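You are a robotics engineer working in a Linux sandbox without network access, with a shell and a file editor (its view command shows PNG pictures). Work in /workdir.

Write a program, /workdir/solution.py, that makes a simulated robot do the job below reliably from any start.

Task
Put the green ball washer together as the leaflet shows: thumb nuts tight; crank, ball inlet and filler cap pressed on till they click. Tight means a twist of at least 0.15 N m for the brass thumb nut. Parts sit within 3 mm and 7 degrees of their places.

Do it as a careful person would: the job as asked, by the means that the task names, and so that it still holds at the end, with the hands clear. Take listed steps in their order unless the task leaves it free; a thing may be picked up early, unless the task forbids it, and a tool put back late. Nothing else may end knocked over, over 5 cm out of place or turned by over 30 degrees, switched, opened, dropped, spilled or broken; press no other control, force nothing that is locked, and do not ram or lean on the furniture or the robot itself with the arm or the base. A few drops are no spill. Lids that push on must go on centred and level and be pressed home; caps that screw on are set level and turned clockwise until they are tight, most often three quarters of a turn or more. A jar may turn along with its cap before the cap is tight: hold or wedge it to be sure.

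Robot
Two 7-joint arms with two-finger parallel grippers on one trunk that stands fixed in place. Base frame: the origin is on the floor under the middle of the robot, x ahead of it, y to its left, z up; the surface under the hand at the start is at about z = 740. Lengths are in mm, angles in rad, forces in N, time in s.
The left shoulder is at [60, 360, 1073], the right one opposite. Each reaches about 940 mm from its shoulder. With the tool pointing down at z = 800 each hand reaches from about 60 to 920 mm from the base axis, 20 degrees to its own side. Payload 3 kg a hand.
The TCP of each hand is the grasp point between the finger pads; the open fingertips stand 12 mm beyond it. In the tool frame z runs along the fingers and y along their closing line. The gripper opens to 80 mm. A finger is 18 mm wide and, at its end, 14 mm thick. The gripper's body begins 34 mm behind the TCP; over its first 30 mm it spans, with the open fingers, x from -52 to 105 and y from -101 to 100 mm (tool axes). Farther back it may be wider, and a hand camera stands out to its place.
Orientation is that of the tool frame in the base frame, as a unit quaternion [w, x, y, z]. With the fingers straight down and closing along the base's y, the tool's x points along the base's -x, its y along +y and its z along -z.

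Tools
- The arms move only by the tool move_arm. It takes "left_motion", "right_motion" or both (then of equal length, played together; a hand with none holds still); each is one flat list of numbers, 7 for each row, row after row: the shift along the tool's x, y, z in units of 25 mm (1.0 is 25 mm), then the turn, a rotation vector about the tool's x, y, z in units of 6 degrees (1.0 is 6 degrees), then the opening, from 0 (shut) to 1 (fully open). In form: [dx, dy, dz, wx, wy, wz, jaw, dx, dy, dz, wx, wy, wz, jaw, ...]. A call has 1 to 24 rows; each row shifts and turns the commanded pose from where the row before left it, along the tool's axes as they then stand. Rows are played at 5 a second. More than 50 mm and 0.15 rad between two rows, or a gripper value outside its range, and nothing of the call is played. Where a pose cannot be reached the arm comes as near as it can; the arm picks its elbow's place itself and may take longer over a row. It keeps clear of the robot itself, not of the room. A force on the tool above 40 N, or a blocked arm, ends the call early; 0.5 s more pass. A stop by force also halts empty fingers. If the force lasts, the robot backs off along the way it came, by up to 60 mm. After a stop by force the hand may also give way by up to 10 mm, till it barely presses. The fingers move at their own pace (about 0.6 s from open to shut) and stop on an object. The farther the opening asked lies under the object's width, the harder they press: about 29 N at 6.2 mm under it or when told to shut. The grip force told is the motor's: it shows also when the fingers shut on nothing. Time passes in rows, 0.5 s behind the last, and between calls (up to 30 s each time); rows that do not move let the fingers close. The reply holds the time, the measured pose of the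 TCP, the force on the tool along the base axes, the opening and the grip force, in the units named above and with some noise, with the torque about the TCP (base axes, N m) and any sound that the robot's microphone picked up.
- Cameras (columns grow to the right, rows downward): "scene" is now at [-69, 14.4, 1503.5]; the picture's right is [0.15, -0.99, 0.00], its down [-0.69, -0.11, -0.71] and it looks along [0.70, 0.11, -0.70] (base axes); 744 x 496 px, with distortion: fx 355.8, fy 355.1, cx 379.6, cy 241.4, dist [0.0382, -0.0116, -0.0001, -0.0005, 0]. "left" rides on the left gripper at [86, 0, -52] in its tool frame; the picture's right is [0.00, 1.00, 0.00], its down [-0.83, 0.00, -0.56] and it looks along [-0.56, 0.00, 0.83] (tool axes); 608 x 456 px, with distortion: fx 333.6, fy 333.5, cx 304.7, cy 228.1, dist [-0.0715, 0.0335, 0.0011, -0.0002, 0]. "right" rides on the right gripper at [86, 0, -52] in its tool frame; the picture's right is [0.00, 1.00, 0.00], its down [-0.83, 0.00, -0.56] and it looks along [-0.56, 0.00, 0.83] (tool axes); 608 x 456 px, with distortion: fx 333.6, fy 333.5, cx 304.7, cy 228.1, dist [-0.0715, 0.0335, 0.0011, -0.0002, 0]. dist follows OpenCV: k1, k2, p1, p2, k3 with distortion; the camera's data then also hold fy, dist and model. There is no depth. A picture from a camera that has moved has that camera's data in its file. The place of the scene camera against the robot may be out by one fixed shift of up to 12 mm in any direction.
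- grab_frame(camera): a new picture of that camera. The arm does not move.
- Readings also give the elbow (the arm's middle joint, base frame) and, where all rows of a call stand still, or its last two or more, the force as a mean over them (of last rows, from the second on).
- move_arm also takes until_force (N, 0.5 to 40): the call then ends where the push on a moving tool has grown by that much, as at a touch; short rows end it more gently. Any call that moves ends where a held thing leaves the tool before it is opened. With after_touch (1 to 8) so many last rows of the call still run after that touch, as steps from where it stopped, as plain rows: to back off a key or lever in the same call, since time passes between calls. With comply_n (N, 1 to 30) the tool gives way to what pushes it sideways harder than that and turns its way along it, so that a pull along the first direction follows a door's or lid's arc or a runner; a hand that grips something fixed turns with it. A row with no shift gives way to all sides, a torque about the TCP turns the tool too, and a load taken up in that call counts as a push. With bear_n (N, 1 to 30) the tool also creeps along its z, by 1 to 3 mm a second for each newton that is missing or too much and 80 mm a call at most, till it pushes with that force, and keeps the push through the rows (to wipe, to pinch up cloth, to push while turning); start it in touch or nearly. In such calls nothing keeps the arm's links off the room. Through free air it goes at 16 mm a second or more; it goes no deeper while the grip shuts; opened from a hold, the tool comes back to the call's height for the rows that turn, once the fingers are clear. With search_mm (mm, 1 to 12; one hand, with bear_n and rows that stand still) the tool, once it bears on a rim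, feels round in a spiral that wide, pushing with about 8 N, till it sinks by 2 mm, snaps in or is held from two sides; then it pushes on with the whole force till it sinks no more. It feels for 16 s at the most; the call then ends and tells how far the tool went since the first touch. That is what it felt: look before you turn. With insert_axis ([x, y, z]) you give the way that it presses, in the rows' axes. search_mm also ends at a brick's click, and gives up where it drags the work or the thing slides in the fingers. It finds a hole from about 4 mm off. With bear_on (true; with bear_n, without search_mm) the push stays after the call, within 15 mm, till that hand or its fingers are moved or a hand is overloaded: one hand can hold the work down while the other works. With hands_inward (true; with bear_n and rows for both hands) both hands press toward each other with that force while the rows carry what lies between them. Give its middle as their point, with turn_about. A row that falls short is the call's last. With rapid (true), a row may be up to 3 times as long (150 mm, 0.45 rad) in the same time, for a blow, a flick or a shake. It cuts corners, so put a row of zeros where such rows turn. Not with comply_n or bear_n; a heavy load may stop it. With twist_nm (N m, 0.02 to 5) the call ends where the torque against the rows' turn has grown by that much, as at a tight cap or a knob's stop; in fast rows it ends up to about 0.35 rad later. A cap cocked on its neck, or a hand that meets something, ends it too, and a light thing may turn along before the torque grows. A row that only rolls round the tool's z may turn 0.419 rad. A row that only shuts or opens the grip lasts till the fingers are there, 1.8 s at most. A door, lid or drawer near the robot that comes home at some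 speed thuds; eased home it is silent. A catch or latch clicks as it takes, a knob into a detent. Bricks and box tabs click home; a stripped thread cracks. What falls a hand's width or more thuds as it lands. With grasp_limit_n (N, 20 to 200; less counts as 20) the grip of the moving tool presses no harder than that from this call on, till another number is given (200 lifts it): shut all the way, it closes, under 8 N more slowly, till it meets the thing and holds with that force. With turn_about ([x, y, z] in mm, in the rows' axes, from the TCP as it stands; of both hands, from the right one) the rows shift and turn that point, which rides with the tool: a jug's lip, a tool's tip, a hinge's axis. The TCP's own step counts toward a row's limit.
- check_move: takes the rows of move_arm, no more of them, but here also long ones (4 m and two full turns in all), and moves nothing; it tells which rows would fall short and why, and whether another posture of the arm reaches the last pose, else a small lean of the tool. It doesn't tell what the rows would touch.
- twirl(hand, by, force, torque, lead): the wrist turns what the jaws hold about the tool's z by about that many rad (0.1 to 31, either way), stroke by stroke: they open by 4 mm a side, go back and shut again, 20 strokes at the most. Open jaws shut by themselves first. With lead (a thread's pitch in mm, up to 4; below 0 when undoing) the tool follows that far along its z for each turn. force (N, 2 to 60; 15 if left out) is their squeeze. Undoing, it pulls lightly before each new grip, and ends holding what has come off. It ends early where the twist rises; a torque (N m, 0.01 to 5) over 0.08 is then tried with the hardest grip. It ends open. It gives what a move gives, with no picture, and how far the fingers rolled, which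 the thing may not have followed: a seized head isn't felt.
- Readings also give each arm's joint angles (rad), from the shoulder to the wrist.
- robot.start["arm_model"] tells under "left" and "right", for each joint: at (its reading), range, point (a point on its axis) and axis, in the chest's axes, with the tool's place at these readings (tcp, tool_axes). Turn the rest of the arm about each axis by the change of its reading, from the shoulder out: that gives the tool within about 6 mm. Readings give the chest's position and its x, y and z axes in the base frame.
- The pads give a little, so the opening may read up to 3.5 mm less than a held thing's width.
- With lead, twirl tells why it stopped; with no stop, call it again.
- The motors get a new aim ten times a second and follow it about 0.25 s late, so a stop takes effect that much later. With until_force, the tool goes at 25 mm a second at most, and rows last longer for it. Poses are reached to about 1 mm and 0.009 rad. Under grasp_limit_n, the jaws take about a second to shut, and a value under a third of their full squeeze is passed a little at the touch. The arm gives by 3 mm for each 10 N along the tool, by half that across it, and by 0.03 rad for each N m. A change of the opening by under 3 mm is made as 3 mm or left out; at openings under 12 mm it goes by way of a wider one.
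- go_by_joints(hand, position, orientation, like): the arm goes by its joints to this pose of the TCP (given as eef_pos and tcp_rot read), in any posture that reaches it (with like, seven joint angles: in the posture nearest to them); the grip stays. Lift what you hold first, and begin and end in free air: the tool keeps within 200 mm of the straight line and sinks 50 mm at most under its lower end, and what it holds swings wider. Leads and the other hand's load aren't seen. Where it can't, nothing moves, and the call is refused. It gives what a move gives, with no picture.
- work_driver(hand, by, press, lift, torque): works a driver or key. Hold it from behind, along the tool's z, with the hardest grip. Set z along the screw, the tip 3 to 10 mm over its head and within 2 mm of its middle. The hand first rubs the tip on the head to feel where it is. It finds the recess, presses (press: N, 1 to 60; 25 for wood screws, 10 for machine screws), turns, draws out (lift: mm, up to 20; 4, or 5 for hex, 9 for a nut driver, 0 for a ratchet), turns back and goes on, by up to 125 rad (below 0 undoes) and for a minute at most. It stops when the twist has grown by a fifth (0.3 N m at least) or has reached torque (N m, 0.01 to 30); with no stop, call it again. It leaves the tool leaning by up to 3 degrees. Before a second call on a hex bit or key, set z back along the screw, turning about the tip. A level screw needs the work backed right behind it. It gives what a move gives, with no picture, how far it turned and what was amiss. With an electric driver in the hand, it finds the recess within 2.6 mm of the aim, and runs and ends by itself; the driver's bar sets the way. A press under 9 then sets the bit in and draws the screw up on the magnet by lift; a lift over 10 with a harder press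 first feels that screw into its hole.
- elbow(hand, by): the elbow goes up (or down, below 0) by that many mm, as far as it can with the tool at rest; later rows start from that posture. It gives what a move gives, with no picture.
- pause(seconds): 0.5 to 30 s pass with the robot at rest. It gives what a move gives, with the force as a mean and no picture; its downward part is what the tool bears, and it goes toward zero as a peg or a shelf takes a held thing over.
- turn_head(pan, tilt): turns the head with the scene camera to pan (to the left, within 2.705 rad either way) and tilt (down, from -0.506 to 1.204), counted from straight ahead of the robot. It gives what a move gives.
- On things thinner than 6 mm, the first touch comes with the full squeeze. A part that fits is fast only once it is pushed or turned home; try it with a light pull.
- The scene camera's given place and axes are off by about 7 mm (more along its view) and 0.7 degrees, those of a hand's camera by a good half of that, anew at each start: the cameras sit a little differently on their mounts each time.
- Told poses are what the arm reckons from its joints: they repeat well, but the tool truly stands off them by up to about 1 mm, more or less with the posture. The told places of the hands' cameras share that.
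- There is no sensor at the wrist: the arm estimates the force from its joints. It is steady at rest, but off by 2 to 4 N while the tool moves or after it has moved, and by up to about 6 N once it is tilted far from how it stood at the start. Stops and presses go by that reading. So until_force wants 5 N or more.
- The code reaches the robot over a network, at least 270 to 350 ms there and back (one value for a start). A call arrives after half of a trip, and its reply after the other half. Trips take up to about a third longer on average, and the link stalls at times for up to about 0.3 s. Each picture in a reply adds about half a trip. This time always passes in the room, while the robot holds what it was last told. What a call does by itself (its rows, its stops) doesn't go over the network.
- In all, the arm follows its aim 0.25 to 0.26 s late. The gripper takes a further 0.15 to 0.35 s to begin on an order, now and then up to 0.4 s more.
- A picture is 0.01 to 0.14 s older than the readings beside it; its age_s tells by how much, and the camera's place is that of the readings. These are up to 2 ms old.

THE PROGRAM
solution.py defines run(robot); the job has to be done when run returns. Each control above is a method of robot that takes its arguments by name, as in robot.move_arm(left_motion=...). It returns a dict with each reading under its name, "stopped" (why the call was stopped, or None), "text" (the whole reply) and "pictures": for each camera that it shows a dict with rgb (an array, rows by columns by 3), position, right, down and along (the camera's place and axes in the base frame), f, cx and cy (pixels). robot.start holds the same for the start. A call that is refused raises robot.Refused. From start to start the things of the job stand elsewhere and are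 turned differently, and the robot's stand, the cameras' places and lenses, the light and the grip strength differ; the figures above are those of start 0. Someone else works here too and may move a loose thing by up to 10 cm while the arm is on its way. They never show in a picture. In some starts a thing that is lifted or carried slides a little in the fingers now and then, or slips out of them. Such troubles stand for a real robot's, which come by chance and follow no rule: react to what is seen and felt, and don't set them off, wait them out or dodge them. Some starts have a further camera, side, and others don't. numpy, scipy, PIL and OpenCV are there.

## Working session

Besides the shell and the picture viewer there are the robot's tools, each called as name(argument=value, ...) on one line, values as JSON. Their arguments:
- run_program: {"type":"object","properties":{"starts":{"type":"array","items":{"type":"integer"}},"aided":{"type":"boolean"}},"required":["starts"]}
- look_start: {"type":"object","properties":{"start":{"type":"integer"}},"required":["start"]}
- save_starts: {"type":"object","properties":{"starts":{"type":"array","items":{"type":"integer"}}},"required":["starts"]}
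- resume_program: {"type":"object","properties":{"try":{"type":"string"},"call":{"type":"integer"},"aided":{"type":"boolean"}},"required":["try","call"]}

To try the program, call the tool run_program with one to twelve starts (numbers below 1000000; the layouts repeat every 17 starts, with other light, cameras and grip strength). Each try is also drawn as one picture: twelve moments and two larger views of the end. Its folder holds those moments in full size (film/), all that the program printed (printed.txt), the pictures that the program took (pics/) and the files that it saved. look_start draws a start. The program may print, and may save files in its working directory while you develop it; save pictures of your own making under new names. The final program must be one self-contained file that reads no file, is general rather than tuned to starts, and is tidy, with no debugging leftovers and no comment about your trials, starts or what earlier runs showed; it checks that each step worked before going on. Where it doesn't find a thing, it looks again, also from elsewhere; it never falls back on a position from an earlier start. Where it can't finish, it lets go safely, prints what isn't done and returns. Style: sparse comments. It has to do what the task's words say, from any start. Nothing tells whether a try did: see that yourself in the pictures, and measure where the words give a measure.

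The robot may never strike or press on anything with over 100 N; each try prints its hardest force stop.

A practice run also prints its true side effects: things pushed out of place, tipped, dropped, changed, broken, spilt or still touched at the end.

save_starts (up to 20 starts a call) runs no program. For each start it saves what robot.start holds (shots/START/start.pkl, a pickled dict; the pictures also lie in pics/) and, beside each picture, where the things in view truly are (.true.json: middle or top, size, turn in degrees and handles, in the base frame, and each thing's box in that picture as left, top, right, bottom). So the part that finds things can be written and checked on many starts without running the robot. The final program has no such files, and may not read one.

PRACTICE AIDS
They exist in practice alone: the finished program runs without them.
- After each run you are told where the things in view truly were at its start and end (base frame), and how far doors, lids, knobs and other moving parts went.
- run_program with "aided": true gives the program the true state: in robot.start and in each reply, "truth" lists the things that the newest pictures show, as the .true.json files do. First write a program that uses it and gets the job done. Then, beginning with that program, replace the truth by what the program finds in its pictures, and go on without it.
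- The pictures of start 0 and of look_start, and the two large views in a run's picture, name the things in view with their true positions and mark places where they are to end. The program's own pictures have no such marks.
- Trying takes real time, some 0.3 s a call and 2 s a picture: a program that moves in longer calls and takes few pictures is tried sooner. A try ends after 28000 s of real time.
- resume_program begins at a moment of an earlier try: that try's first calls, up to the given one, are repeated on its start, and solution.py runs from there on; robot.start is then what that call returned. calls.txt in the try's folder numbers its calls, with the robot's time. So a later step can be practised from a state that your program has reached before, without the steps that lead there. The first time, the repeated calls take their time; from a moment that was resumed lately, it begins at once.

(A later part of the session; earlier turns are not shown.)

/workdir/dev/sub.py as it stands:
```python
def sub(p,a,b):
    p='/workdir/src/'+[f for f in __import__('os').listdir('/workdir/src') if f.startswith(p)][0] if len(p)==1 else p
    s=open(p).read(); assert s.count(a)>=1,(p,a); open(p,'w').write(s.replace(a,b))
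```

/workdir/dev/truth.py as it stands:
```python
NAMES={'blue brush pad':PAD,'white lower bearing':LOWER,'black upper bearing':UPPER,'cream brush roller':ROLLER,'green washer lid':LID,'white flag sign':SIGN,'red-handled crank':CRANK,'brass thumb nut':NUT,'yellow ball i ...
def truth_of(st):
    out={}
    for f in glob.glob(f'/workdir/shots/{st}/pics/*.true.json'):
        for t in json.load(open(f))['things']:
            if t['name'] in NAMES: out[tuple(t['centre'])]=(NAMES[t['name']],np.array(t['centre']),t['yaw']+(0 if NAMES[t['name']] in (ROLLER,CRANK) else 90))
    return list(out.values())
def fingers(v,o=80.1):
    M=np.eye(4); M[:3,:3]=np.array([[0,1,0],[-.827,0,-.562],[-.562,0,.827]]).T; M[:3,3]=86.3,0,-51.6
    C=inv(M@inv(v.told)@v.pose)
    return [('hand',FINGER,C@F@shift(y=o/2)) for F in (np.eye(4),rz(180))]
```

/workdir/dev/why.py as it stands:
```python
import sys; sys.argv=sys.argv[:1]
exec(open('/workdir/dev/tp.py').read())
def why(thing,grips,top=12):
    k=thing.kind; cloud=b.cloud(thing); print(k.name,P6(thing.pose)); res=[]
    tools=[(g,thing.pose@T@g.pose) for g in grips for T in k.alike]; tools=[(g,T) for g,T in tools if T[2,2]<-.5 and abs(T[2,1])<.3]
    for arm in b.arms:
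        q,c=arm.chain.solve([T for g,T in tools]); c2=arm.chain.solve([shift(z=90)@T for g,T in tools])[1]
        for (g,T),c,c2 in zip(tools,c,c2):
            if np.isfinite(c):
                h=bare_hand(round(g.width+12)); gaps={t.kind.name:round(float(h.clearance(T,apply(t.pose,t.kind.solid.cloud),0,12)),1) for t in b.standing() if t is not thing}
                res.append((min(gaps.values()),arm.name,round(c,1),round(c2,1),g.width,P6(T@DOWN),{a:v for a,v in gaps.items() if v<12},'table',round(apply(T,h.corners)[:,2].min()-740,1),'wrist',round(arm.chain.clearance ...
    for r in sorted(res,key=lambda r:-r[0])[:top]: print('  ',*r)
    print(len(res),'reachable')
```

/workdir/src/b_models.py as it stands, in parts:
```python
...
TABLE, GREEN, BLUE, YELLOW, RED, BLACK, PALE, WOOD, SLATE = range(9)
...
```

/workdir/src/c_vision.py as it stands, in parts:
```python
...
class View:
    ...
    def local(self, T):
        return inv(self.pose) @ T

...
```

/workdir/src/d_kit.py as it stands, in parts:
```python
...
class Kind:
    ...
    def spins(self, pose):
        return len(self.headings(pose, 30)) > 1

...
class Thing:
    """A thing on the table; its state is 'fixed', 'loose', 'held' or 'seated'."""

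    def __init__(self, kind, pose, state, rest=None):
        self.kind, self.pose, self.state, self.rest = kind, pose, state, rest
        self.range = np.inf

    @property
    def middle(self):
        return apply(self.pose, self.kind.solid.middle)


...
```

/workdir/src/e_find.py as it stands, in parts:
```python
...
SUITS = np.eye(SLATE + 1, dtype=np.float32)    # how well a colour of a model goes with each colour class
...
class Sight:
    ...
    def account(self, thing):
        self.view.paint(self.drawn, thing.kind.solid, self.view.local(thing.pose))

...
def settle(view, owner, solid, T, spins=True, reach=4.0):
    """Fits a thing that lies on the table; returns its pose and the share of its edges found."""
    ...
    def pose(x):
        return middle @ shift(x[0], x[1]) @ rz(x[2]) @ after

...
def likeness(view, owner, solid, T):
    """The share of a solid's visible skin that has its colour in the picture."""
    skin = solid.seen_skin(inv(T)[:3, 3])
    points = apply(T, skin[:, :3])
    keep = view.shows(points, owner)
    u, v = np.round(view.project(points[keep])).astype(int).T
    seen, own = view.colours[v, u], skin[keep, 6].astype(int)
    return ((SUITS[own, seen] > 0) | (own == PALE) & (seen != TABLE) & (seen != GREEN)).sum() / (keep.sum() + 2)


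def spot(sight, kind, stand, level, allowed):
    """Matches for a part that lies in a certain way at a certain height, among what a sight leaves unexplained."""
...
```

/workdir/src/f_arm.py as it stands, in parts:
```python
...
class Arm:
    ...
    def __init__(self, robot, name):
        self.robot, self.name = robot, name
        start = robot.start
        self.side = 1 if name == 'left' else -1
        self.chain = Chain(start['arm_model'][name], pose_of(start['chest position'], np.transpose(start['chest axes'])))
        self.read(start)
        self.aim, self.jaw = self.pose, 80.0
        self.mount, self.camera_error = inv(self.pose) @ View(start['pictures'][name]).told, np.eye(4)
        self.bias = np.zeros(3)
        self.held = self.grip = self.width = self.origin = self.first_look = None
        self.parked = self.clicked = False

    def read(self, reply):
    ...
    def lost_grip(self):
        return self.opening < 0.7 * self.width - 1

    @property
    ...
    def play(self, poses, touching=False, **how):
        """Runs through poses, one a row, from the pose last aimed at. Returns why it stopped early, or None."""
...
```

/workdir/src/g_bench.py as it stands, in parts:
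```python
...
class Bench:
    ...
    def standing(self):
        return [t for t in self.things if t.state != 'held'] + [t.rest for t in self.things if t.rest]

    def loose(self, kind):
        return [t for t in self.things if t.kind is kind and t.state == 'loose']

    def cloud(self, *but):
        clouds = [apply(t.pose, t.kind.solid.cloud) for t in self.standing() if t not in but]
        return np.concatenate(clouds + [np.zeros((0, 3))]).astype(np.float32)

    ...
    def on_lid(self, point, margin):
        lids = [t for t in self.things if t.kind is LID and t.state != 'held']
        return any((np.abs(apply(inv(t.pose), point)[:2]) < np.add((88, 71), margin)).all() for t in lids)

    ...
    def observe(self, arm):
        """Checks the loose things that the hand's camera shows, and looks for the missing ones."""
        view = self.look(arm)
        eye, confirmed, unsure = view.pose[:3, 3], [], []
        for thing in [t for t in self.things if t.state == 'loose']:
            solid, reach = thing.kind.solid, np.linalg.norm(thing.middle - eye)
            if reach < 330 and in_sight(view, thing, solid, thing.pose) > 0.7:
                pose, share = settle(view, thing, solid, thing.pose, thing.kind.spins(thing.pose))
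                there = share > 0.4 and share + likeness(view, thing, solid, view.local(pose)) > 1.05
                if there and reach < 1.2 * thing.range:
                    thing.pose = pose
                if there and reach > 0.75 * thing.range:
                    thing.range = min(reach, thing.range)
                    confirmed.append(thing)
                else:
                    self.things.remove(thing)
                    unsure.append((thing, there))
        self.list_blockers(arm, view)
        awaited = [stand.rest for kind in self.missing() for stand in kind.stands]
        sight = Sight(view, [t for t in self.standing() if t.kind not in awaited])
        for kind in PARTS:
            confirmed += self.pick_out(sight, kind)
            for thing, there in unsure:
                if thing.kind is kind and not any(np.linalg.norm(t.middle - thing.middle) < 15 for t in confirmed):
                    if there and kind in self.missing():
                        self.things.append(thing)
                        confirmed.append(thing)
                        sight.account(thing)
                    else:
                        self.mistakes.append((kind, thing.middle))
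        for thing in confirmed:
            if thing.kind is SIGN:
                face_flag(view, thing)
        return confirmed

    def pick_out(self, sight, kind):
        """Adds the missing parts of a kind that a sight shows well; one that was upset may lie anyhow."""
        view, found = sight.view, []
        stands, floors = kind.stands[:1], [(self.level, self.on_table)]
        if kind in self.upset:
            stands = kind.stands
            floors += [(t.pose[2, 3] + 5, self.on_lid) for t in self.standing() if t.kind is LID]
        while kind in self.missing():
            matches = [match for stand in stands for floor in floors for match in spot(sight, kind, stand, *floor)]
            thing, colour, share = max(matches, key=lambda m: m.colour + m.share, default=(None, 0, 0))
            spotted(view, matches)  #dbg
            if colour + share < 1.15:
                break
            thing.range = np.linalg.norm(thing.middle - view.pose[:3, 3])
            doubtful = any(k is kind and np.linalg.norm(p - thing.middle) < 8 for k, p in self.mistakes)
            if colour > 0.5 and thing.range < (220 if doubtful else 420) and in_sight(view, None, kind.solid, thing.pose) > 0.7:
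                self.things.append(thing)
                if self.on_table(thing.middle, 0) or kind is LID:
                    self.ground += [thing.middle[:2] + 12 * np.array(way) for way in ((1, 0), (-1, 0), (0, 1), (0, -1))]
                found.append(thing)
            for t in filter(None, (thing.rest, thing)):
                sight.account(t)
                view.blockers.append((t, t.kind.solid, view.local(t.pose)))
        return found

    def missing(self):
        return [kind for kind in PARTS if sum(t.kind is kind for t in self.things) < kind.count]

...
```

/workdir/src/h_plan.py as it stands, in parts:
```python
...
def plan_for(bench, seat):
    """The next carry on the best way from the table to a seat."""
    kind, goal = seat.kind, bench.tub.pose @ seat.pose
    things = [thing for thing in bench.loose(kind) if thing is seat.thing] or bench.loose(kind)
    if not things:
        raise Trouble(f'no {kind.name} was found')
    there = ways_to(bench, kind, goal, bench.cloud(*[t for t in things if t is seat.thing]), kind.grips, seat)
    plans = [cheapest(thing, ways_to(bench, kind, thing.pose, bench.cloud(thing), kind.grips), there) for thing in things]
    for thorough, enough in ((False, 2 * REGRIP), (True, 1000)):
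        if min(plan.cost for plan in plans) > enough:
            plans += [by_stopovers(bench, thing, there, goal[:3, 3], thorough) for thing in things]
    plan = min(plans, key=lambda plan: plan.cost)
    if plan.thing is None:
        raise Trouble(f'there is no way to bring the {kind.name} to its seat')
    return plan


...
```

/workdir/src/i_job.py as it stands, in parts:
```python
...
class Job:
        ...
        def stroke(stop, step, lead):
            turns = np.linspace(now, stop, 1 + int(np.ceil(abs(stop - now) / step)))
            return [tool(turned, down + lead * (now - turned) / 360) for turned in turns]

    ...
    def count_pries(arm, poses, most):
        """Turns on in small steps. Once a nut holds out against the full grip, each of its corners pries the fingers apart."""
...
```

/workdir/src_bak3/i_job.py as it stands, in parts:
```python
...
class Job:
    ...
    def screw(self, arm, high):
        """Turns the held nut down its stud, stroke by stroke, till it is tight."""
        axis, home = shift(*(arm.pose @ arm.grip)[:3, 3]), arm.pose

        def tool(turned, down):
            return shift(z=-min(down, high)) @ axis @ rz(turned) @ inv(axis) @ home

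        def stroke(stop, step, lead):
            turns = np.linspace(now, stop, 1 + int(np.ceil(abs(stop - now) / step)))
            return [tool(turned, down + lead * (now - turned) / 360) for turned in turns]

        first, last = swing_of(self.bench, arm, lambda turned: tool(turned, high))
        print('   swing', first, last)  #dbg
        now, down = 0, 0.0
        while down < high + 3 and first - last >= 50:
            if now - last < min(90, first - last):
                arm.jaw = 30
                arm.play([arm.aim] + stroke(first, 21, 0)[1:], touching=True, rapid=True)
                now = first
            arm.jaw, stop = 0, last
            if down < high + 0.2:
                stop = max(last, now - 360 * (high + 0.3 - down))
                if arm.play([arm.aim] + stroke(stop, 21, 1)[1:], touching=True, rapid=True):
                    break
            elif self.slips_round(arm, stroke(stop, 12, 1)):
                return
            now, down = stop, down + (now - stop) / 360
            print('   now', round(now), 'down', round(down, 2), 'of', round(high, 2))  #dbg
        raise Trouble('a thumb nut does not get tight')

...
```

```bash
cd /workdir; cat src/i_*.py; cat dev/harness.py dev/build.py
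```

```text
# ---------------------------------------------------------------- handling parts

class Job:
    def __init__(self, robot):
        self.bench = Bench(robot)
        self.seats = leaflet_order()

    def prepare(self):
        bench = self.bench
        bench.find_fixtures()
        for arm in bench.arms[::-1]:
            bench.calibrate(arm)
            bench.survey(arm, 0, 2)
        for arm in bench.arms:
            bench.survey(arm, 2, None)

    def home(self, seat, out=0.0):
        return self.bench.tub.pose @ shift(*out * seat.way) @ seat.pose

    # ------------------------------------------------------------ taking and leaving

    def fetch(self, plan):
        """Looks closely at a plan's part and picks it up. Tells whether it was still there."""
        bench, arm, grip, kind = self.bench, plan.arm, plan.grip, plan.thing.kind
        hover = shift(z=max(45, bench.level + CLEAR + 16 - plan.start.tool[2, 3])) @ plan.start.tool
        arm.jaw = min(80, grip.width + 12)
        bench.travel(arm, hover)
        expected, seen = plan.thing.middle, bench.observe(arm)
        if plan.thing in bench.things and plan.thing not in seen:
            raise Trouble(f'the {kind.name} is hidden from the hand')
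        thing = next((t for t in seen if t.kind is kind and np.linalg.norm(t.middle - expected) < 10), None)
        pose = thing and kind.nearest(thing.pose, plan.start.pose)
        if thing is None or angle(pose, plan.start.pose) > 12:
            return False
        tool = pose @ grip.pose
        if room_for(bench, tool, arm.jaw, bench.cloud(thing))[1] < 1.5:
            raise Trouble(f'there is no room to take the {kind.name}')
        arm.move(placed(tool, (*tool[:2, 3], arm.aim[2, 3])), 30)
        low = apply(tool, arm.hand.corners)[:, 2].min() < bench.level + 1.6
        if arm.feel(shift(z=3 * low) @ tool, 10) > 3:
            arm.move(hover, 40)
            raise Trouble(f'the hand met something at the {kind.name}')
        if low:
            arm.feel(shift(z=-2) @ tool, 6, 5)
        arm.set_jaw(0)
        if not (8 if grip.skewed else grip.width - 5) < arm.opening < grip.width + 3:
            arm.set_jaw(grip.width + 12)
            arm.move(hover, 40)
            raise Trouble(f'the fingers missed the {kind.name}')
        held = inv(arm.pose) @ pose
        arm.held, arm.grip, thing.state = thing, between(held, placed(inv(grip.pose), held[:3, 3]), 0.5), 'held'
        arm.grip[1, 3] = inv(grip.pose)[1, 3]
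        arm.width = arm.opening + 2 if grip.skewed else grip.width
        arm.origin, arm.first_look = Way(0, pose, arm.aim, False), None
        if plan.stop.seated:
            self.check_grip(arm, bench.look(arm))
        arm.rise(hover[2, 3] + 25 - arm.aim[2, 3])
        if plan.stop.seated:
            self.check_grip(arm, bench.look(arm))
        return True

    def check_grip(self, arm, view):
        """Measures how the held part sits in the fingers. Its height in them is known, unless it has slid."""
        thing, solid, tool = arm.held, arm.held.kind.solid, inv(arm.mount)
        up, was = inv(view.pose)[:3, 2], tool @ arm.grip
        about = pose_of(apply(was, solid.middle), np.c_[np.cross(tool[:3, 1], up), tool[:3, 1], up])

        def fit(move, slack):
            T, share = fit_pose(view, thing, about @ move @ inv(about) @ was, slack, (7, 5, 3, 2, 2), about @ move)
            return share + likeness(view, thing, solid, T), T

        score, T = fit(UPRIGHT, (1.5, 0.3, 0.03, 0.3, 0.5, 0.3))
        arm.first_look = arm.first_look or score
        moved = np.linalg.norm(apply(T, solid.middle) - about[:3, 3])
        if score < arm.first_look - 0.15 or score != arm.first_look and moved > 0.8:
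            slid = [fit(shift(z=-slide) @ ry(swing), (0.3, 0.3, 2, 0.3, 3, 0.3)) for slide in range(0, 19, 3) for swing in (0, -8, 8)]
            score, T = max([(score, T), *slid], key=lambda f: f[0])
            print('   SLID', P6(inv(about) @ T @ inv(was) @ about), round(score, 2), 'first', round(arm.first_look, 2))  #dbg
            note(view, thing, T, 'slid')  #dbg
            if score < 0.7 * arm.first_look or angle(T, was) > 10:
                raise Trouble(f'the {thing.kind.name} has shifted in the fingers')
        arm.grip = arm.mount @ T
        view.blockers[-1] = (thing, solid, T)

    def let_go(self, arm, pose, state):
        thing, arm.held = arm.held, None
        if thing.rest and pose is not arm.origin.pose:
            self.bench.leave_rest(thing)
        thing.pose, thing.state, thing.range = pose, state, np.inf

    def set_down(self, arm, way):
        bench, kind = self.bench, arm.held.kind
        bench.travel(arm, shift(z=CLEAR + 10) @ way.tool)
        if way is not arm.origin:
            bench.observe(arm)
            if arm.hand.clearance(shift(z=3) @ way.tool, bench.cloud(), -np.inf) < 1:
                raise Trouble(f'there is no room to set the {kind.name} down')
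        arm.feel(shift(z=3) @ way.tool, 10)
        arm.feel(shift(z=-4) @ arm.aim, 6, 5)
        self.let_go(arm, way.pose, 'loose')
        arm.set_jaw(arm.width + 12)
        arm.rise(CLEAR)
        if kind.stands[0].pose[2, :3] @ way.pose[2, :3] < 0.9 or kind.stands[0].rest:
            bench.upset.add(kind)

    def tidy(self, seat=None):
        """Clears up after a step that went wrong: notes where a part slipped out, or puts it back."""
        bench = self.bench
        for arm in bench.arms:
            if arm.held and not arm.lost_grip():
                self.set_down(arm, arm.origin)
            elif arm.held:
                thing = arm.held
                self.let_go(arm, arm.pose @ arm.grip, 'seated')
                arm.rise(30)
                if seat and seat.way[2] and np.linalg.norm((thing.middle - apply(self.home(seat), thing.kind.solid.middle))[:2]) < 6:
                    thing.pose, seat.thing, seat.arm = self.home(seat), thing, arm
                else:
                    bench.lose(thing)

    # ------------------------------------------------------------ fitting

    def enter(self, arm, seat):
        """Brings the held part into its seat as far as it goes lightly; returns how far it is from home."""
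        bench = self.bench
        way = bench.tub.pose[:3, :3] @ seat.way

        def tool(out, aside=0 * Z):
            return shift(*bench.tub.pose[:3, :3] @ aside) @ self.home(seat, out) @ inv(arm.grip)

        def left():
            return (arm.pose - tool(0))[:3, 3] @ way

        def lookout():
            return shift(z=70 * (1 - seat.way[2])) @ tool(seat.entry + 10)

        bench.travel(arm, lookout())
        for attempt, aside in enumerate(seat.asides):
            for _ in range(3):
                view = bench.look(arm)
                self.check_grip(arm, view)
                if not bench.track_washer(view, seat.pose[:3, 3]):
                    bench.refind_washer(arm)
                    bench.travel(arm, lookout())
                elif distance(lookout(), arm.pose) > 2.5 or angle(lookout(), arm.pose) > 1.5:
                    arm.move(lookout(), 25)
                else:
                    break
            arm.line_up(tool(seat.entry + 3, aside), way)
            rise = max(room_for(bench, tool(0), arm.width + 6, bench.cloud(), seat.drop)[0], min(1, seat.drop))
            goal = shift(*way * (rise - seat.entry - 3)) @ arm.aim
            near = shift(*9 * way) @ goal
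            arm.play(line(arm.aim, near, 25) + line(near, goal, 10), touching=True, until_force=8)
            print('   rise', rise, 'left', round(left(), 1))  #dbg
            # The roller rests on the light bearings, which must not be leant on.
            if left() > max(rise + 2.5, seat.short) and seat.kind is not ROLLER:
                arm.search(-way, 3 + attempt)
                print('   SEARCHED', (arm.pose - tool(0))[:3, 3])  #dbg
                arm.feel(shift(*way * (rise - left())) @ arm.aim, 8, 10)
            if left() < max(rise + 2.5, seat.short):
                return left()
            arm.move(shift(*way * (seat.entry + 10 - left())) @ arm.aim, 25)
        raise Trouble(f'the {seat.name} does not go in')

    def insert(self, arm, seat):
        bench, arm.clicked = self.bench, False
        left = self.enter(arm, seat)
        if seat.kind is CRANK and not arm.clicked:
            self.squeeze_on(arm)
        elif seat.press and not arm.clicked:
            arm.feel(shift(z=-22) @ arm.aim, 25, 10)
            print('   pressed', (arm.pose @ arm.grip - self.home(seat))[:3, 3], arm.clicked)  #dbg
        seat.thing, seat.arm, seat.fast = arm.held, arm, seat.press and arm.clicked
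        self.let_go(arm, self.home(seat), 'seated')
        if seat.kind is NUT and arm.pose[2, 2] < -0.998:
            seat.fast = self.screw(arm, seat, left)
        arm.set_jaw(arm.width + 6)
        arm.rise(seat.entry + 25 - left)

    def squeeze_on(self, arm):
        """Presses the held crank on while the left hand backs the far end of the axle, so that the tub stays."""
        bench, helper = self.bench, self.bench.arms[0]
        way = bench.tub.pose[:3, 1]
        back = bench.tub.pose @ shift(0, 61, 67.4) @ rz(90) @ ry(35) @ DOWN @ shift(-9, 0, -12)
        helper.jaw = 0
        bench.travel(helper, shift(*9 * way) @ back, alone=False)
        helper.feel(shift(*-3 * way) @ back, 5, 8)
        for force in (16, 25, 33):
            if not arm.clicked:
                arm.feel(shift(*24 * way) @ arm.aim, force, 6)
                print('   pressed', force, (inv(bench.tub.pose) @ arm.pose @ arm.grip)[:3, 3], arm.clicked)  #dbg
        helper.move(shift(*9 * way) @ helper.aim, 25)
        helper.rise(70)
        if not arm.clicked:
            arm.feel(shift(*-28 * way) @ arm.aim, 30)
            raise Trouble('the crank does not click')

    def stands_out(self, seat):
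        """How far out of its seat a part is seen to stand."""
        bench, arm, thing, solid = self.bench, seat.arm, seat.thing, seat.kind.solid
        for yaw in (None, 0, 60, -60):
            thing.pose = self.home(seat)
            if yaw is None or bench.stand_off(arm, thing.middle, 190, yaw):
                view = bench.look(arm)
                if not bench.track_washer(view, seat.pose[:3, 3]) and yaw == 0:
                    bench.refind_washer(arm)
                    continue
                fits = []
                for out in np.arange(0, max(seat.drop, seat.short) + 5, 4):
                    T = view.local(self.home(seat, out))
                    about = placed(view.local(bench.tub.pose), apply(T, solid.middle))
                    T, share = fit_pose(view, thing, T, (*0.5 + 2.5 * np.abs(seat.way), 1, 1, 1), (5, 3, 2), about)
                    fits.append((share + likeness(view, thing, solid, T) - 0.004 * out, view.pose @ T))
                score, pose = max(fits, key=lambda f: f[0])
                note(view, thing, view.local(pose), 'seat')  #dbg
                print('   seated', round(score, 2), P6(inv(self.home(seat) @ shift(*solid.middle)) @ pose @ shift(*solid.middle)), seat.fast)  #dbg
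                if score > 1.25 or seat.fast:
                    return (apply(pose, solid.middle) - thing.middle) @ bench.tub.pose[:3, :3] @ seat.way
        bench.lose(thing)
        seat.thing = None
        raise Trouble(f'the {seat.name} is not in its seat')

    def secure(self, seat):
        """Sees that a part is home, pressing or turning it if need be. One that stays out counts as loose again."""
        fastened = seat.press or seat.kind is NUT
        for force in (28, 36, 0) if seat.press else (10, 15, 0):
            out = self.stands_out(seat)
            if seat.fast or out < 2.2 and not (fastened and force):
                seat.done = True
                return
            if force and seat.kind is NUT:
                self.screw_on(seat, max(out, 0))
            elif force:
                self.push(seat, force, max(out, 0))
        seat.thing.pose, seat.thing.state = self.home(seat, out), 'loose'
        raise Trouble(f'the {seat.name} does not sit right')

    def push(self, seat, force, out):
        """Presses a part home with the fingertips."""
        arm, thing = seat.arm, seat.thing
        corners = apply(thing.pose, seat.kind.solid.corners)
        top = corners[corners[:, 2] > corners[:, 2].max() - 0.5].mean(0)
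        tool = placed(thing.pose @ inv(arm.grip), top) @ shift(z=-12)
        arm.jaw, arm.clicked = 41 if seat.kind is INLET else 0, False
        self.bench.travel(arm, shift(z=out + 12) @ tool)
        arm.feel(shift(z=-15 if seat.press else 0) @ tool, force, 10)
        print('   PUSHED', (arm.pose - tool)[:3, 3], arm.clicked)  #dbg
        seat.fast = seat.press and arm.clicked
        arm.rise(out + 32)
        arm.set_jaw(60)

    def screw_on(self, seat, high):
        """Takes hold of a nut that is on its stud, with the hand that suits best, and tightens it."""
        bench = self.bench
        ways = ways_to(bench, NUT, self.home(seat), bench.cloud(seat.thing), NUT.grips, seat)
        (arm, _), way = min(ways.items(), key=lambda item: item[1].cost)
        seat.arm, arm.jaw, arm.grip = arm, 32, inv(way.tool) @ self.home(seat)
        bench.travel(arm, shift(z=high + 18) @ way.tool)
        bench.track_washer(bench.look(arm), seat.pose[:3, 3])
        arm.feel(self.home(seat, high) @ inv(arm.grip), 8)
        seat.fast = self.screw(arm, seat, high)
        arm.set_jaw(28)
        arm.rise(35)

    def screw(self, arm, seat, high):
        """Turns a nut down its stud, stroke by stroke; tells whether it got tight."""
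        nut = arm.pose @ arm.grip
        axis, start = shift(*nut[:3, 3]), placed(arm.pose, (*arm.pose[:2, 3], (self.home(seat) @ inv(arm.grip))[2, 3]))

        def tool(turned, down):
            return shift(z=max(high - down, 1)) @ axis @ rz(turned) @ inv(axis) @ start

        def stroke(stop, step, lead):
            turns = np.linspace(now, stop, 1 + int(np.ceil(abs(stop - now) / step)))
            return [tool(turned, down + lead * (now - turned) / 360) for turned in turns]

        first, last = swing_of(self.bench, arm, lambda turned: tool(turned, high), seat.thing)
        print('   swing', first, last)  #dbg
        now, down, pries = 0, 0.0, 0
        while down < high + 3 and first - last >= 50 and pries < 2:
            if now - last < min(90, first - last):
                arm.jaw = 30
                if arm.play([arm.aim] + stroke(first, 21, 0)[1:], touching=True, rapid=True):
                    break
                now = first
            arm.jaw, stop = 0, last
            if down < high:
                stop = max(last, now - 360 * (high + 0.1 - down))
                if arm.play([arm.aim] + stroke(stop, 21, 1)[1:], touching=True, rapid=True) or arm.opening < 15:
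                    break
            else:
                pries += self.count_pries(arm, stroke(stop, 11, 1), 2 - pries)
            now, down = stop, down + (now - stop) / 360
        return pries == 2

    @staticmethod
    def count_pries(arm, poses, most):
        """Turns on in small steps. Once a nut holds out against the full grip, each of its corners pries the fingers apart."""
        least, pries = np.inf, 0
        for pose in poses:
            if pries < most:
                arm.play([pose], touching=True, rapid=True)
                print('      M', arm.moment[2], arm.opening)  #dbg
                pries, least = (pries + 1, arm.opening) if arm.opening > least + 0.5 else (pries, min(least, arm.opening))
        return pries

    # ------------------------------------------------------------ the whole job

    def carry(self, seat):
        """Takes a part to its seat, or one stage nearer to it."""
        bench = self.bench
        if seat.kind in bench.missing() and seat.searches < 2:
            bench.seek(seat.kind)
            seat.searches += seat.kind in bench.missing()
        plan = plan_for(bench, seat)
        try:
            if plan.stop.seated:
                seat.pose = inv(bench.tub.pose) @ plan.stop.pose
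            if self.fetch(plan):
                self.insert(plan.arm, seat) if plan.stop.seated else self.set_down(plan.arm, plan.stop)
        except Trouble:
            if not (plan.arm.held and plan.arm.lost_grip()):
                bench.shunned[plan.arm, plan.grip] += 4
            raise

    def install(self, seat):
        self.tidy(seat)
        if not (seat.thing and seat.thing.state == 'seated'):
            self.carry(seat)
        if seat.thing and seat.thing.state == 'seated':
            self.secure(seat)
        return seat.done

    def withdraw(self):
        self.tidy()
        for arm in self.bench.arms:
            self.bench.park(arm)


def keep_trying(step, tries):
    """Runs a step till it neither meets trouble nor returns False; tells whether it got through."""
    for _ in range(tries):
        try:
            if step() is not False:
                return True
        except (Trouble, ValueError, cv2.error) as trouble:
            print(f'Trouble: {trouble}.')
            if not isinstance(trouble, Trouble): print('!!', traceback.format_exc()[-900:])  #dbg
    return False


def run(robot):
    job = Job(robot)
    if keep_trying(job.prepare, 3):
        for seat in job.seats:
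            job.bench.shunned.clear()
            if not keep_trying(lambda: job.install(seat), 12):
                break
    keep_trying(job.withdraw, 3)
    undone = [seat.name for seat in job.seats if not seat.done]
    unsure = [seat.name for seat in job.seats if seat.done and (seat.press or seat.kind is NUT) and not seat.fast]
    if undone:
        print('Not fitted: ' + ', '.join(undone) + '.')
    if unsure:
        print('In place, but not felt tight or heard to click: ' + ', '.join(unsure) + '.')
    if not undone and not unsure:
        print('Done: the ball washer is put together.')
# ======== DEV HARNESS ========
import pickle, time, io, base64, sys, traceback, os
np.set_printoptions(suppress=True, precision=2, linewidth=200)
KINDS = {k.name: k for k in list(globals().values()) if isinstance(k, Kind)}
PICS = []
_print = print
_log = open('log.txt', 'w')
def print(*a, file=None, **k):
    _print(*a, file=_log, flush=True, **k)
    if a and str(a[0]).startswith(('END', '!!', 'Not', 'Done')): _print(*a, **k)
VERBOSE = globals().get('VERBOSE', 1)
def P6(T): return f"[{T[0,3]:.1f} {T[1,3]:.1f} {T[2,3]:.1f} | " + ' '.join(f'{a:.1f}' for a in np.degrees(rotvec(T))) + ']'
class Overtime(BaseException): pass
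T0 = time.time()
def watchdog():
    if time.time() - T0 > 4200 or time.process_time() > 1500: raise Overtime()
_spot = spot
def spot(*a):
    watchdog(); return _spot(*a)
_ways_to = ways_to
def ways_to(*a, **k):
    watchdog(); return _ways_to(*a, **k)
class Spy:
    def __init__(s, robot, n=0):
        s.r = robot; s.start = robot.start; s.Refused = robot.Refused; s.n = n; s.t = 0; s.truth = robot.start.get('truth'); s.hard = 0
    def __getattr__(s, name):
        f = getattr(s.r, name)
        def call(**k):
            watchdog(); o = f(**k); s.n += 1
            s.t = o.get('t', s.t)
            if o.get('truth'): s.truth = o['truth']
            if name == 'grab_frame':
                o['pictures'][k['camera']]['no'] = s.n; PICS.append(s.n)
                if VERBOSE: print(f"  #{s.n} pic {k['camera']}")
            elif 'left_eef_pos' in o:
                h = k.get('hand') or ('left' if 'left_motion' in k else 'right')
                extra = {a: (round(b, 3) if isinstance(b, float) else b) for a, b in k.items() if 'motion' not in a and a not in ('hand', 'like', 'position', 'orientation')}
                lines = [l for l in o['text'].split('\n') if not l.startswith(('t:', 'left_', 'right_', 'chest', 'head', 'stops so')) and 'joints allow' not in l and l.strip()]
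                if VERBOSE or o['stopped'] or lines:
                    print(f"  #{s.n} {s.t:.0f}s {name[:4]} {h[0]} n{len(k.get(h + '_motion', [])) // 7} {o[h + '_eef_pos']} F{o[h + '_wrist_force']} {'M' + str(o[h + '_moment']) if 'twist_nm' in k or name != 'move_arm' else ''} o{o[h + '_opening']} g{o[h + '_finger_force']} q3 {o[h + '_joint angles'][2]:.1f}", extra or '', ' '.join(lines).replace('the force on the tool changed by as much as was asked; the commanded pose now lies on the row', 'TOUCH').replace("'s line, as far along as the tool got", '')[:400])
            return o
        return call
class Pk(pickle.Pickler):
    def persistent_id(s, o):
        if isinstance(o, Kind): return 'K' + o.name
        if isinstance(o, Spy): return 'robot'
        if isinstance(o, type) and o.__name__ in globals() and globals()[o.__name__] is o and o.__name__ not in ('Rotation',): return 'C' + o.__name__
def checkpoint(obj, spy, tag):
    obj.bench.shunned.clear(); b = io.BytesIO(); Pk(b).dump((spy.n, obj)); open(f'state_{spy.n:04d}_{tag}.pkl', 'wb').write(b.getvalue())
def restore(data, spy):
    class U(pickle.Unpickler):
        def persistent_load(s, i): return spy if i == 'robot' else KINDS[i[1:]] if i[0] == 'K' else globals()[i[1:]]
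    n, obj = U(io.BytesIO(data)).load(); spy.n = n
    return obj
_vinit = View.__init__
def _v(self, picture, level=740.0):
    _vinit(self, picture, level); self.no = picture.get('no', 0)
View.__init__ = _v
FITS = []; QUIET = [0]
def note(view, thing, T, tag=''):
    FITS.append((view.no, thing.kind.name, T, tag, [(getattr(getattr(o, 'kind', None), 'name', 'finger'), B) for o, s, B in view.blockers if o is not thing]))
_fit_pose = fit_pose
def fit_pose(view, thing, T, *a, **k):
    R, share = _fit_pose(view, thing, T, *a, **k)
    QUIET[0] = sys._getframe(1).f_code.co_name == 'stands_out' or sys._getframe(1).f_code.co_name == 'fit' and a[0][2] > 1
    if not QUIET[0]: note(view, thing, R, f'{share:.2f}')
    m = shift(*thing.kind.solid.middle)
    if VERBOSE and not QUIET[0]: print(f"     fit {thing.kind.name} {P6(inv(T @ m) @ R @ m)} share {share:.2f} like {likeness(view, thing, thing.kind.solid, R):.2f}")
    return R, share
def spotted(view, matches):
    ms = sorted(matches, key=lambda m: -m.colour - m.share)
    if ms and ms[0].colour + ms[0].share > 1.0:
        t, c, e = ms[0]; up = lambda t: np.round(t.pose[2, :3]).astype(int)
        other = next((m for m in ms if np.linalg.norm(m.thing.middle - t.middle) < 25 and ((up(m.thing) != up(t)).any() or angle(t.kind.nearest(m.thing.pose, t.pose), t.pose) > 20)), None)
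        print(f"     spot {t.kind.name} {t.middle.round(1)} up {up(t)} yaw {heading(t.pose):.0f} {c:.2f}+{e:.2f} vis {in_sight(view, None, t.kind.solid, t.pose):.2f} range {np.linalg.norm(t.middle - view.pose[:3, 3]):.0f}", f'next {up(other.thing)} {other.colour:.2f}+{other.share:.2f}' if other else '')
        note(view, t, view.local(t.pose), f'spot {c:.2f}+{e:.2f}')
_observe = Bench.observe
def _o(self, arm, *a, **k):
    before = {t: t.middle for t in self.things}; t0 = time.process_time()
    r = _observe(self, arm, *a, **k)
    print(f"     observe {time.process_time() - t0:.1f}s", ' '.join(f"{t.kind.name.split()[-1][:4]}{np.linalg.norm(t.middle - before[t]):.1f}" if t in before else '+' + t.kind.name for t in r), ' '.join(f'LOST {t.kind.name} {p}' for t, p in before.items() if not any(u.kind is t.kind and np.linalg.norm(u.middle - p) < 6 for u in self.things)))
    return r
Bench.observe = _o
_cal = Bench.calibrate
_fit_edges = fit_edges
def fit_edges(sightings, slack, *a, **k):
    x, sh = _fit_edges(sightings, slack, *a, **k)
    if len(slack) >= 10: print('     joint', x[:10], np.round(sh, 2))
    return x, sh
def _c(self, arm):
    r = _cal(self, arm); print('CAL', arm.name, P6(arm.camera_error), arm.bias, 'tub', P6(self.tub.pose), 'leaflet', P6(self.leaflet.pose)); return r
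Bench.calibrate = _c
_plan_for = plan_for
def plan_for(bench, seat):
    t0 = time.process_time(); p = _plan_for(bench, seat)
    print(f'PLAN {seat.name} {time.process_time() - t0:.1f}s', f"cost {p.cost:.1f} {p.arm.name} w{p.grip.width}{' skewed' * p.grip.skewed} {'' if p.stop.seated else 'STOPOVER'} tool {P6(p.start.tool @ DOWN)} -> {P6(p.stop.tool @ DOWN)}")
    return p
def run(robot):
    global T0; T0 = time.time(); spy = Spy(robot); t0 = time.time(); c0 = time.process_time()
    try:
        if 'STATE' in globals():
            now = robot.start if 'left_eef_pos' in robot.start else None
            gap = lambda d: sum(np.linalg.norm(a.pose[:3, 3] - now[a.name + '_eef_pos']) for a in restore(base64.b64decode(d), spy).bench.arms)
            obj = restore(base64.b64decode(min(STATE, key=gap) if now else STATE[0]), spy)
            for arm in obj.bench.arms:
                was = arm.pose
                if 'left_eef_pos' in robot.start: arm.read(robot.start)
                else: arm.read(robot.pause(seconds=0.5)); spy.n += 1
                assert distance(was, arm.pose) < 3, f'replay drifted {arm.name} {distance(was, arm.pose):.0f}'
            obj.seats = [a if a.done else b for a, b in zip(obj.seats, leaflet_order())]
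            resumed(obj, spy)
        else:
            main(spy)
    except (Exception, Overtime):
        print('!!', traceback.format_exc()[-900:])
    L = open('log.txt').readlines()
    _print('TROUBLES', [l.strip()[9:-1] for l in L if l.startswith('Trouble')], {k: n for k in ('STOPOVER', 'SEARCHED', 'PUSHED', 'SLID', 'LOST') for n in [sum(k in l for l in L)] if n})
    pickle.dump((PICS, FITS), open('fits.pkl', 'wb'))
    print(f'END calls {spy.n} robot time {spy.t:.0f} real {time.time() - t0:.0f} cpu {time.process_time() - c0:.0f}')
SEATS = globals().get('SEATS', (0, 99))
def work(j, spy):
    for i, s in enumerate(j.seats[:SEATS[1]]):
        if not s.done:
            print('=====', s.name); j.bench.shunned.clear()
            if not keep_trying(lambda: j.install(s), 12): break
            checkpoint(j, spy, f's{i}')
    keep_trying(j.withdraw, 3)
    print('Not fitted', [s.name for s in j.seats if not s.done], 'unsure', [s.name for s in j.seats if s.done and (s.press or s.kind is NUT) and not s.fast])
def main(spy):
    j = Job(spy)
    if keep_trying(j.prepare, 3): checkpoint(j, spy, 'survey'); work(j, spy)
def resumed(j, spy): work(j, spy)
"""build.py [final] | [extra.py ...] [state.pkl]"""
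import sys,glob,base64
src='\n\n'.join(open(f).read().strip('\n')+'\n' for f in sorted(glob.glob('/workdir/src/*.py')))
if sys.argv[1:]==['final']: src='\n'.join(l for l in src.split('\n') if not l.endswith('#dbg'))
else:
    src+='\n\n'+open('/workdir/dev/harness.py').read()
    for a in sys.argv[1:]:
        src+='\n\n'+(f"STATE = globals().get('STATE', []) + [{base64.b64encode(open(a,'rb').read())!r}]\n" if a.endswith('.pkl') else open(a).read())
open('/workdir/solution.py','w').write(src); compile(src,'solution.py','exec'); print(len(src.split('\n')),'lines')
```

```bash
cd /workdir; cat dev/sub.py dev/st.py dev/tp.py; cat > /tmp/p1.py <<'EOF'
exec(open('/workdir/dev/sub.py').read())
# 1: bounded loop, no matches on top of known parts
sub('g','''        while kind in self.missing():
            matches = [match for stand in stands for floor in floors for match in spot(sight, kind, stand, *floor)]
''','''        for _ in range(kind.count + 2):
            if kind not in self.missing():
                break
            taken = [t.middle for t in self.standing() if t.kind.count]
            matches = [match for stand in stands for floor in floors for match in spot(sight, kind, stand, *floor)
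                       if all(np.linalg.norm(match.thing.middle - point) > 12 for point in taken)]
''')
sub('g','''            thing.range = np.linalg.norm(thing.middle - view.pose[:3, 3])
''','''            thing.range, thing.share = np.linalg.norm(thing.middle - view.pose[:3, 3]), share
''')
sub('d','''        self.range = np.inf

    @property
    def middle''','''        self.range, self.share = np.inf, 0.0

    @property
    def middle''')
sub('d','''    """A thing on the table; its state is 'fixed', 'loose', 'held' or 'seated'."""
''','''    """A thing on the table; its state is 'fixed', 'loose', 'held' or 'seated'.

    range is the least distance it was seen from, share the part of its edges last found.
    """
''')
# 2: observe
sub('g','''                pose, share = settle(view, thing, solid, thing.pose, thing.kind.spins(thing.pose))
                there = share > 0.4 and share + likeness(view, thing, solid, view.local(pose)) > 1.05
''','''                pose, thing.share = settle(view, thing, solid, thing.pose, thing.kind.spins(thing.pose))
                there = thing.share > max(0.4, 0.7 - 0.45 * likeness(view, thing, solid, view.local(pose)))
''')
sub('g','''            for thing, there in unsure:
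                if thing.kind is kind and not any(np.linalg.norm(t.middle - thing.middle) < 15 for t in confirmed):
                    if there and kind in self.missing():
                        self.things.append(thing)
                        confirmed.append(thing)
                        sight.account(thing)
                    else:
                        self.mistakes.append((kind, thing.middle))
''','''            for thing, there in [entry for entry in unsure if entry[0].kind is kind]:
                twin = next((t for t in confirmed if np.linalg.norm(t.middle - thing.middle) < 15), None)
                if twin is None and there and kind in self.missing():
                    self.things.append(thing)
                    confirmed.append(thing)
                    sight.account(thing)
                elif twin is None:
                    self.mistakes.append((kind, thing.middle))
                elif there and twin.kind is kind and thing.share > twin.share + 0.05:
                    twin.pose, twin.rest = thing.pose, thing.rest
''')
sub('e','''    return ((SUITS[own, seen] > 0) | (own == PALE) & (seen != TABLE) & (seen != GREEN)).sum() / (keep.sum() + 2)
''','''    mirrored = (own == PALE) * np.select([seen == TABLE, seen == GREEN], [0.5, 0], 1)
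    return np.maximum(SUITS[own, seen] > 0, mirrored).sum() / (keep.sum() + 2)
''')
# 3: screw
sub('i','''                if arm.play([arm.aim] + stroke(first, 21, 0)[1:], touching=True, rapid=True):
                    break
''','''                if arm.play([arm.aim] + stroke(first, 21, 0)[1:], rapid=True):
                    break
''')
sub('i','''                if arm.play([arm.aim] + stroke(stop, 21, 1)[1:], touching=True, rapid=True) or arm.opening < 15:
                    break
            else:
                pries += self.count_pries(arm, stroke(stop, 11, 1), 2 - pries)
''','''                if arm.play([arm.aim] + stroke(stop, 21, 1)[1:], touching=True, rapid=True):
                    break
            else:
                pries += self.count_pries(arm, stroke(stop, 11, 1), 2 - pries)
            if arm.opening < 15:
                return False
''')
sub('i','''            if pries < most:
''','''            if pries < most and least > 15:
''')
# 8
sub('h','''    things = [thing for thing in bench.loose(kind) if thing is seat.thing] or bench.loose(kind)
''','''    strays = [thing for thing in bench.loose(kind) if thing is seat.thing or bench.on_lid(thing.middle, 0)]
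    things = strays or bench.loose(kind)
''')
sub('h','''bench.cloud(*[t for t in things if t is seat.thing]), kind.grips, seat)''','''bench.cloud(*strays), kind.grips, seat)''')
# 9
sub('f','''        return self.opening < 0.7 * self.width - 1
''','''        return self.opening < self.least
''')
sub('f','''self.held = self.grip = self.width = self.origin''','''self.held = self.grip = self.width = self.least = self.origin''')
sub('i','''        arm.width = arm.opening + 2 if grip.skewed else grip.width
''','''        arm.width, arm.least = grip.width, 2 if grip.skewed else 0.7 * grip.width - 1
''')
EOF
python3 /tmp/p1.py
```

```text
def sub(p,a,b):
    p='/workdir/src/'+[f for f in __import__('os').listdir('/workdir/src') if f.startswith(p)][0] if len(p)==1 else p
    s=open(p).read(); assert s.count(a)>=1,(p,a); open(p,'w').write(s.replace(a,b))
"""load(run,tag): job from a checkpoint"""
import sys; _a=sys.argv; sys.argv=sys.argv[:1]
exec(open('/workdir/dev/why.py').read()); sys.argv=_a
import io
KINDS={k.name:k for k in list(globals().values()) if isinstance(k,Kind)}
def load(run,tag):
    f=glob.glob(f'/workdir/runs/{run}*/state_*_{tag}.pkl')[0]
    class U(pickle.Unpickler):
        def persistent_load(s,i): return None if i=='robot' else KINDS[i[1:]] if i[0]=='K' else globals()[i[1:]]
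    return U(open(f,'rb')).load()[1]
"""offline planning test on the true layouts"""
exec(open('/workdir/dev/lib.py').read()); exec(open('/workdir/dev/truth.py').read())
def P6(T): return f"[{T[0,3]:.0f} {T[1,3]:.0f} {T[2,3]:.0f}|" + ' '.join(f'{a:.0f}' for a in np.degrees(rotvec(T))) + ']'
class R: pass
L=pickle.load(open('/workdir/dev/leaflets.pkl','rb'))
def world(st):
    r=R(); r.start=pickle.load(open(f'/workdir/shots/{st}/start.pkl','rb'))
    j=Job(r); b=j.bench
    b.tub=Thing(TUB,shift(720-float(os.environ.get('PULL',0)),150 if st in (7,9,12,14) else 50,740),'fixed'); b.leaflet=Thing(LEAFLET,L[st],'fixed'); b.things=[b.tub,b.leaflet]
    for k,p,yaw in truth_of(st):
        if any(t.kind is k and np.linalg.norm(t.middle[:2]-p[:2])<5 for t in b.things): continue
        stand,_,rest=k.stands[0]; base=shift(p[0],p[1],740)@rz(yaw)@shift(*-apply(stand,k.solid.middle)[:2])
        b.things.append(Thing(k,base@stand,'loose',rest and Thing(rest,base,'fixed')))
        b.ground+=[p[:2]+12*np.array(w) for w in ((1,0),(-1,0),(0,1),(0,-1))]
    return j
def carry_out(b,seat,out):
    for n in range(6):
        if not b.loose(seat.kind): out.append(seat.name+' unseen'); return
        try: p=plan_for(b,seat)
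        except Trouble: p=None
        th=p.thing if p else b.loose(seat.kind)[0]
        if th.rest: b.things.append(th.rest); th.rest=None
        if p:
            tilt=lambda T: np.degrees(np.arccos(np.clip(-T[2,2],-1,1)))*(1 if T[2,0]>=0 else -1)
            out.append(f"{''.join(w[0] for w in seat.name.split())}:{p.arm.name[0]}{p.cost:.0f}{'S' if p.grip.skewed else ''}"+(f"/t{tilt(p.start.tool):.0f}>{tilt(p.stop.tool):.0f}".replace('/t0>0','').replace('/t-0>-0',''))+('' if p.stop.seated else f"@{p.stop.pose[0,3]:.0f},{p.stop.pose[1,3]:.0f}"))
        else: out.append(seat.name.upper()+' NONE')
        if p is None or p.stop.seated: th.pose,th.state=b.tub.pose@seat.pose,'seated'; return
        th.pose=p.stop.pose
    out.append('LOOP'); th.pose,th.state=b.tub.pose@seat.pose,'seated'
if __name__=='__main__':
  for st in map(int,sys.argv[1:]):
    j=world(st); b=j.bench; out=[]; t0=time.time()
    for seat in j.seats: carry_out(b,seat,out)
    print(st,f'{time.time()-t0:.0f}s',' '.join(out))
```

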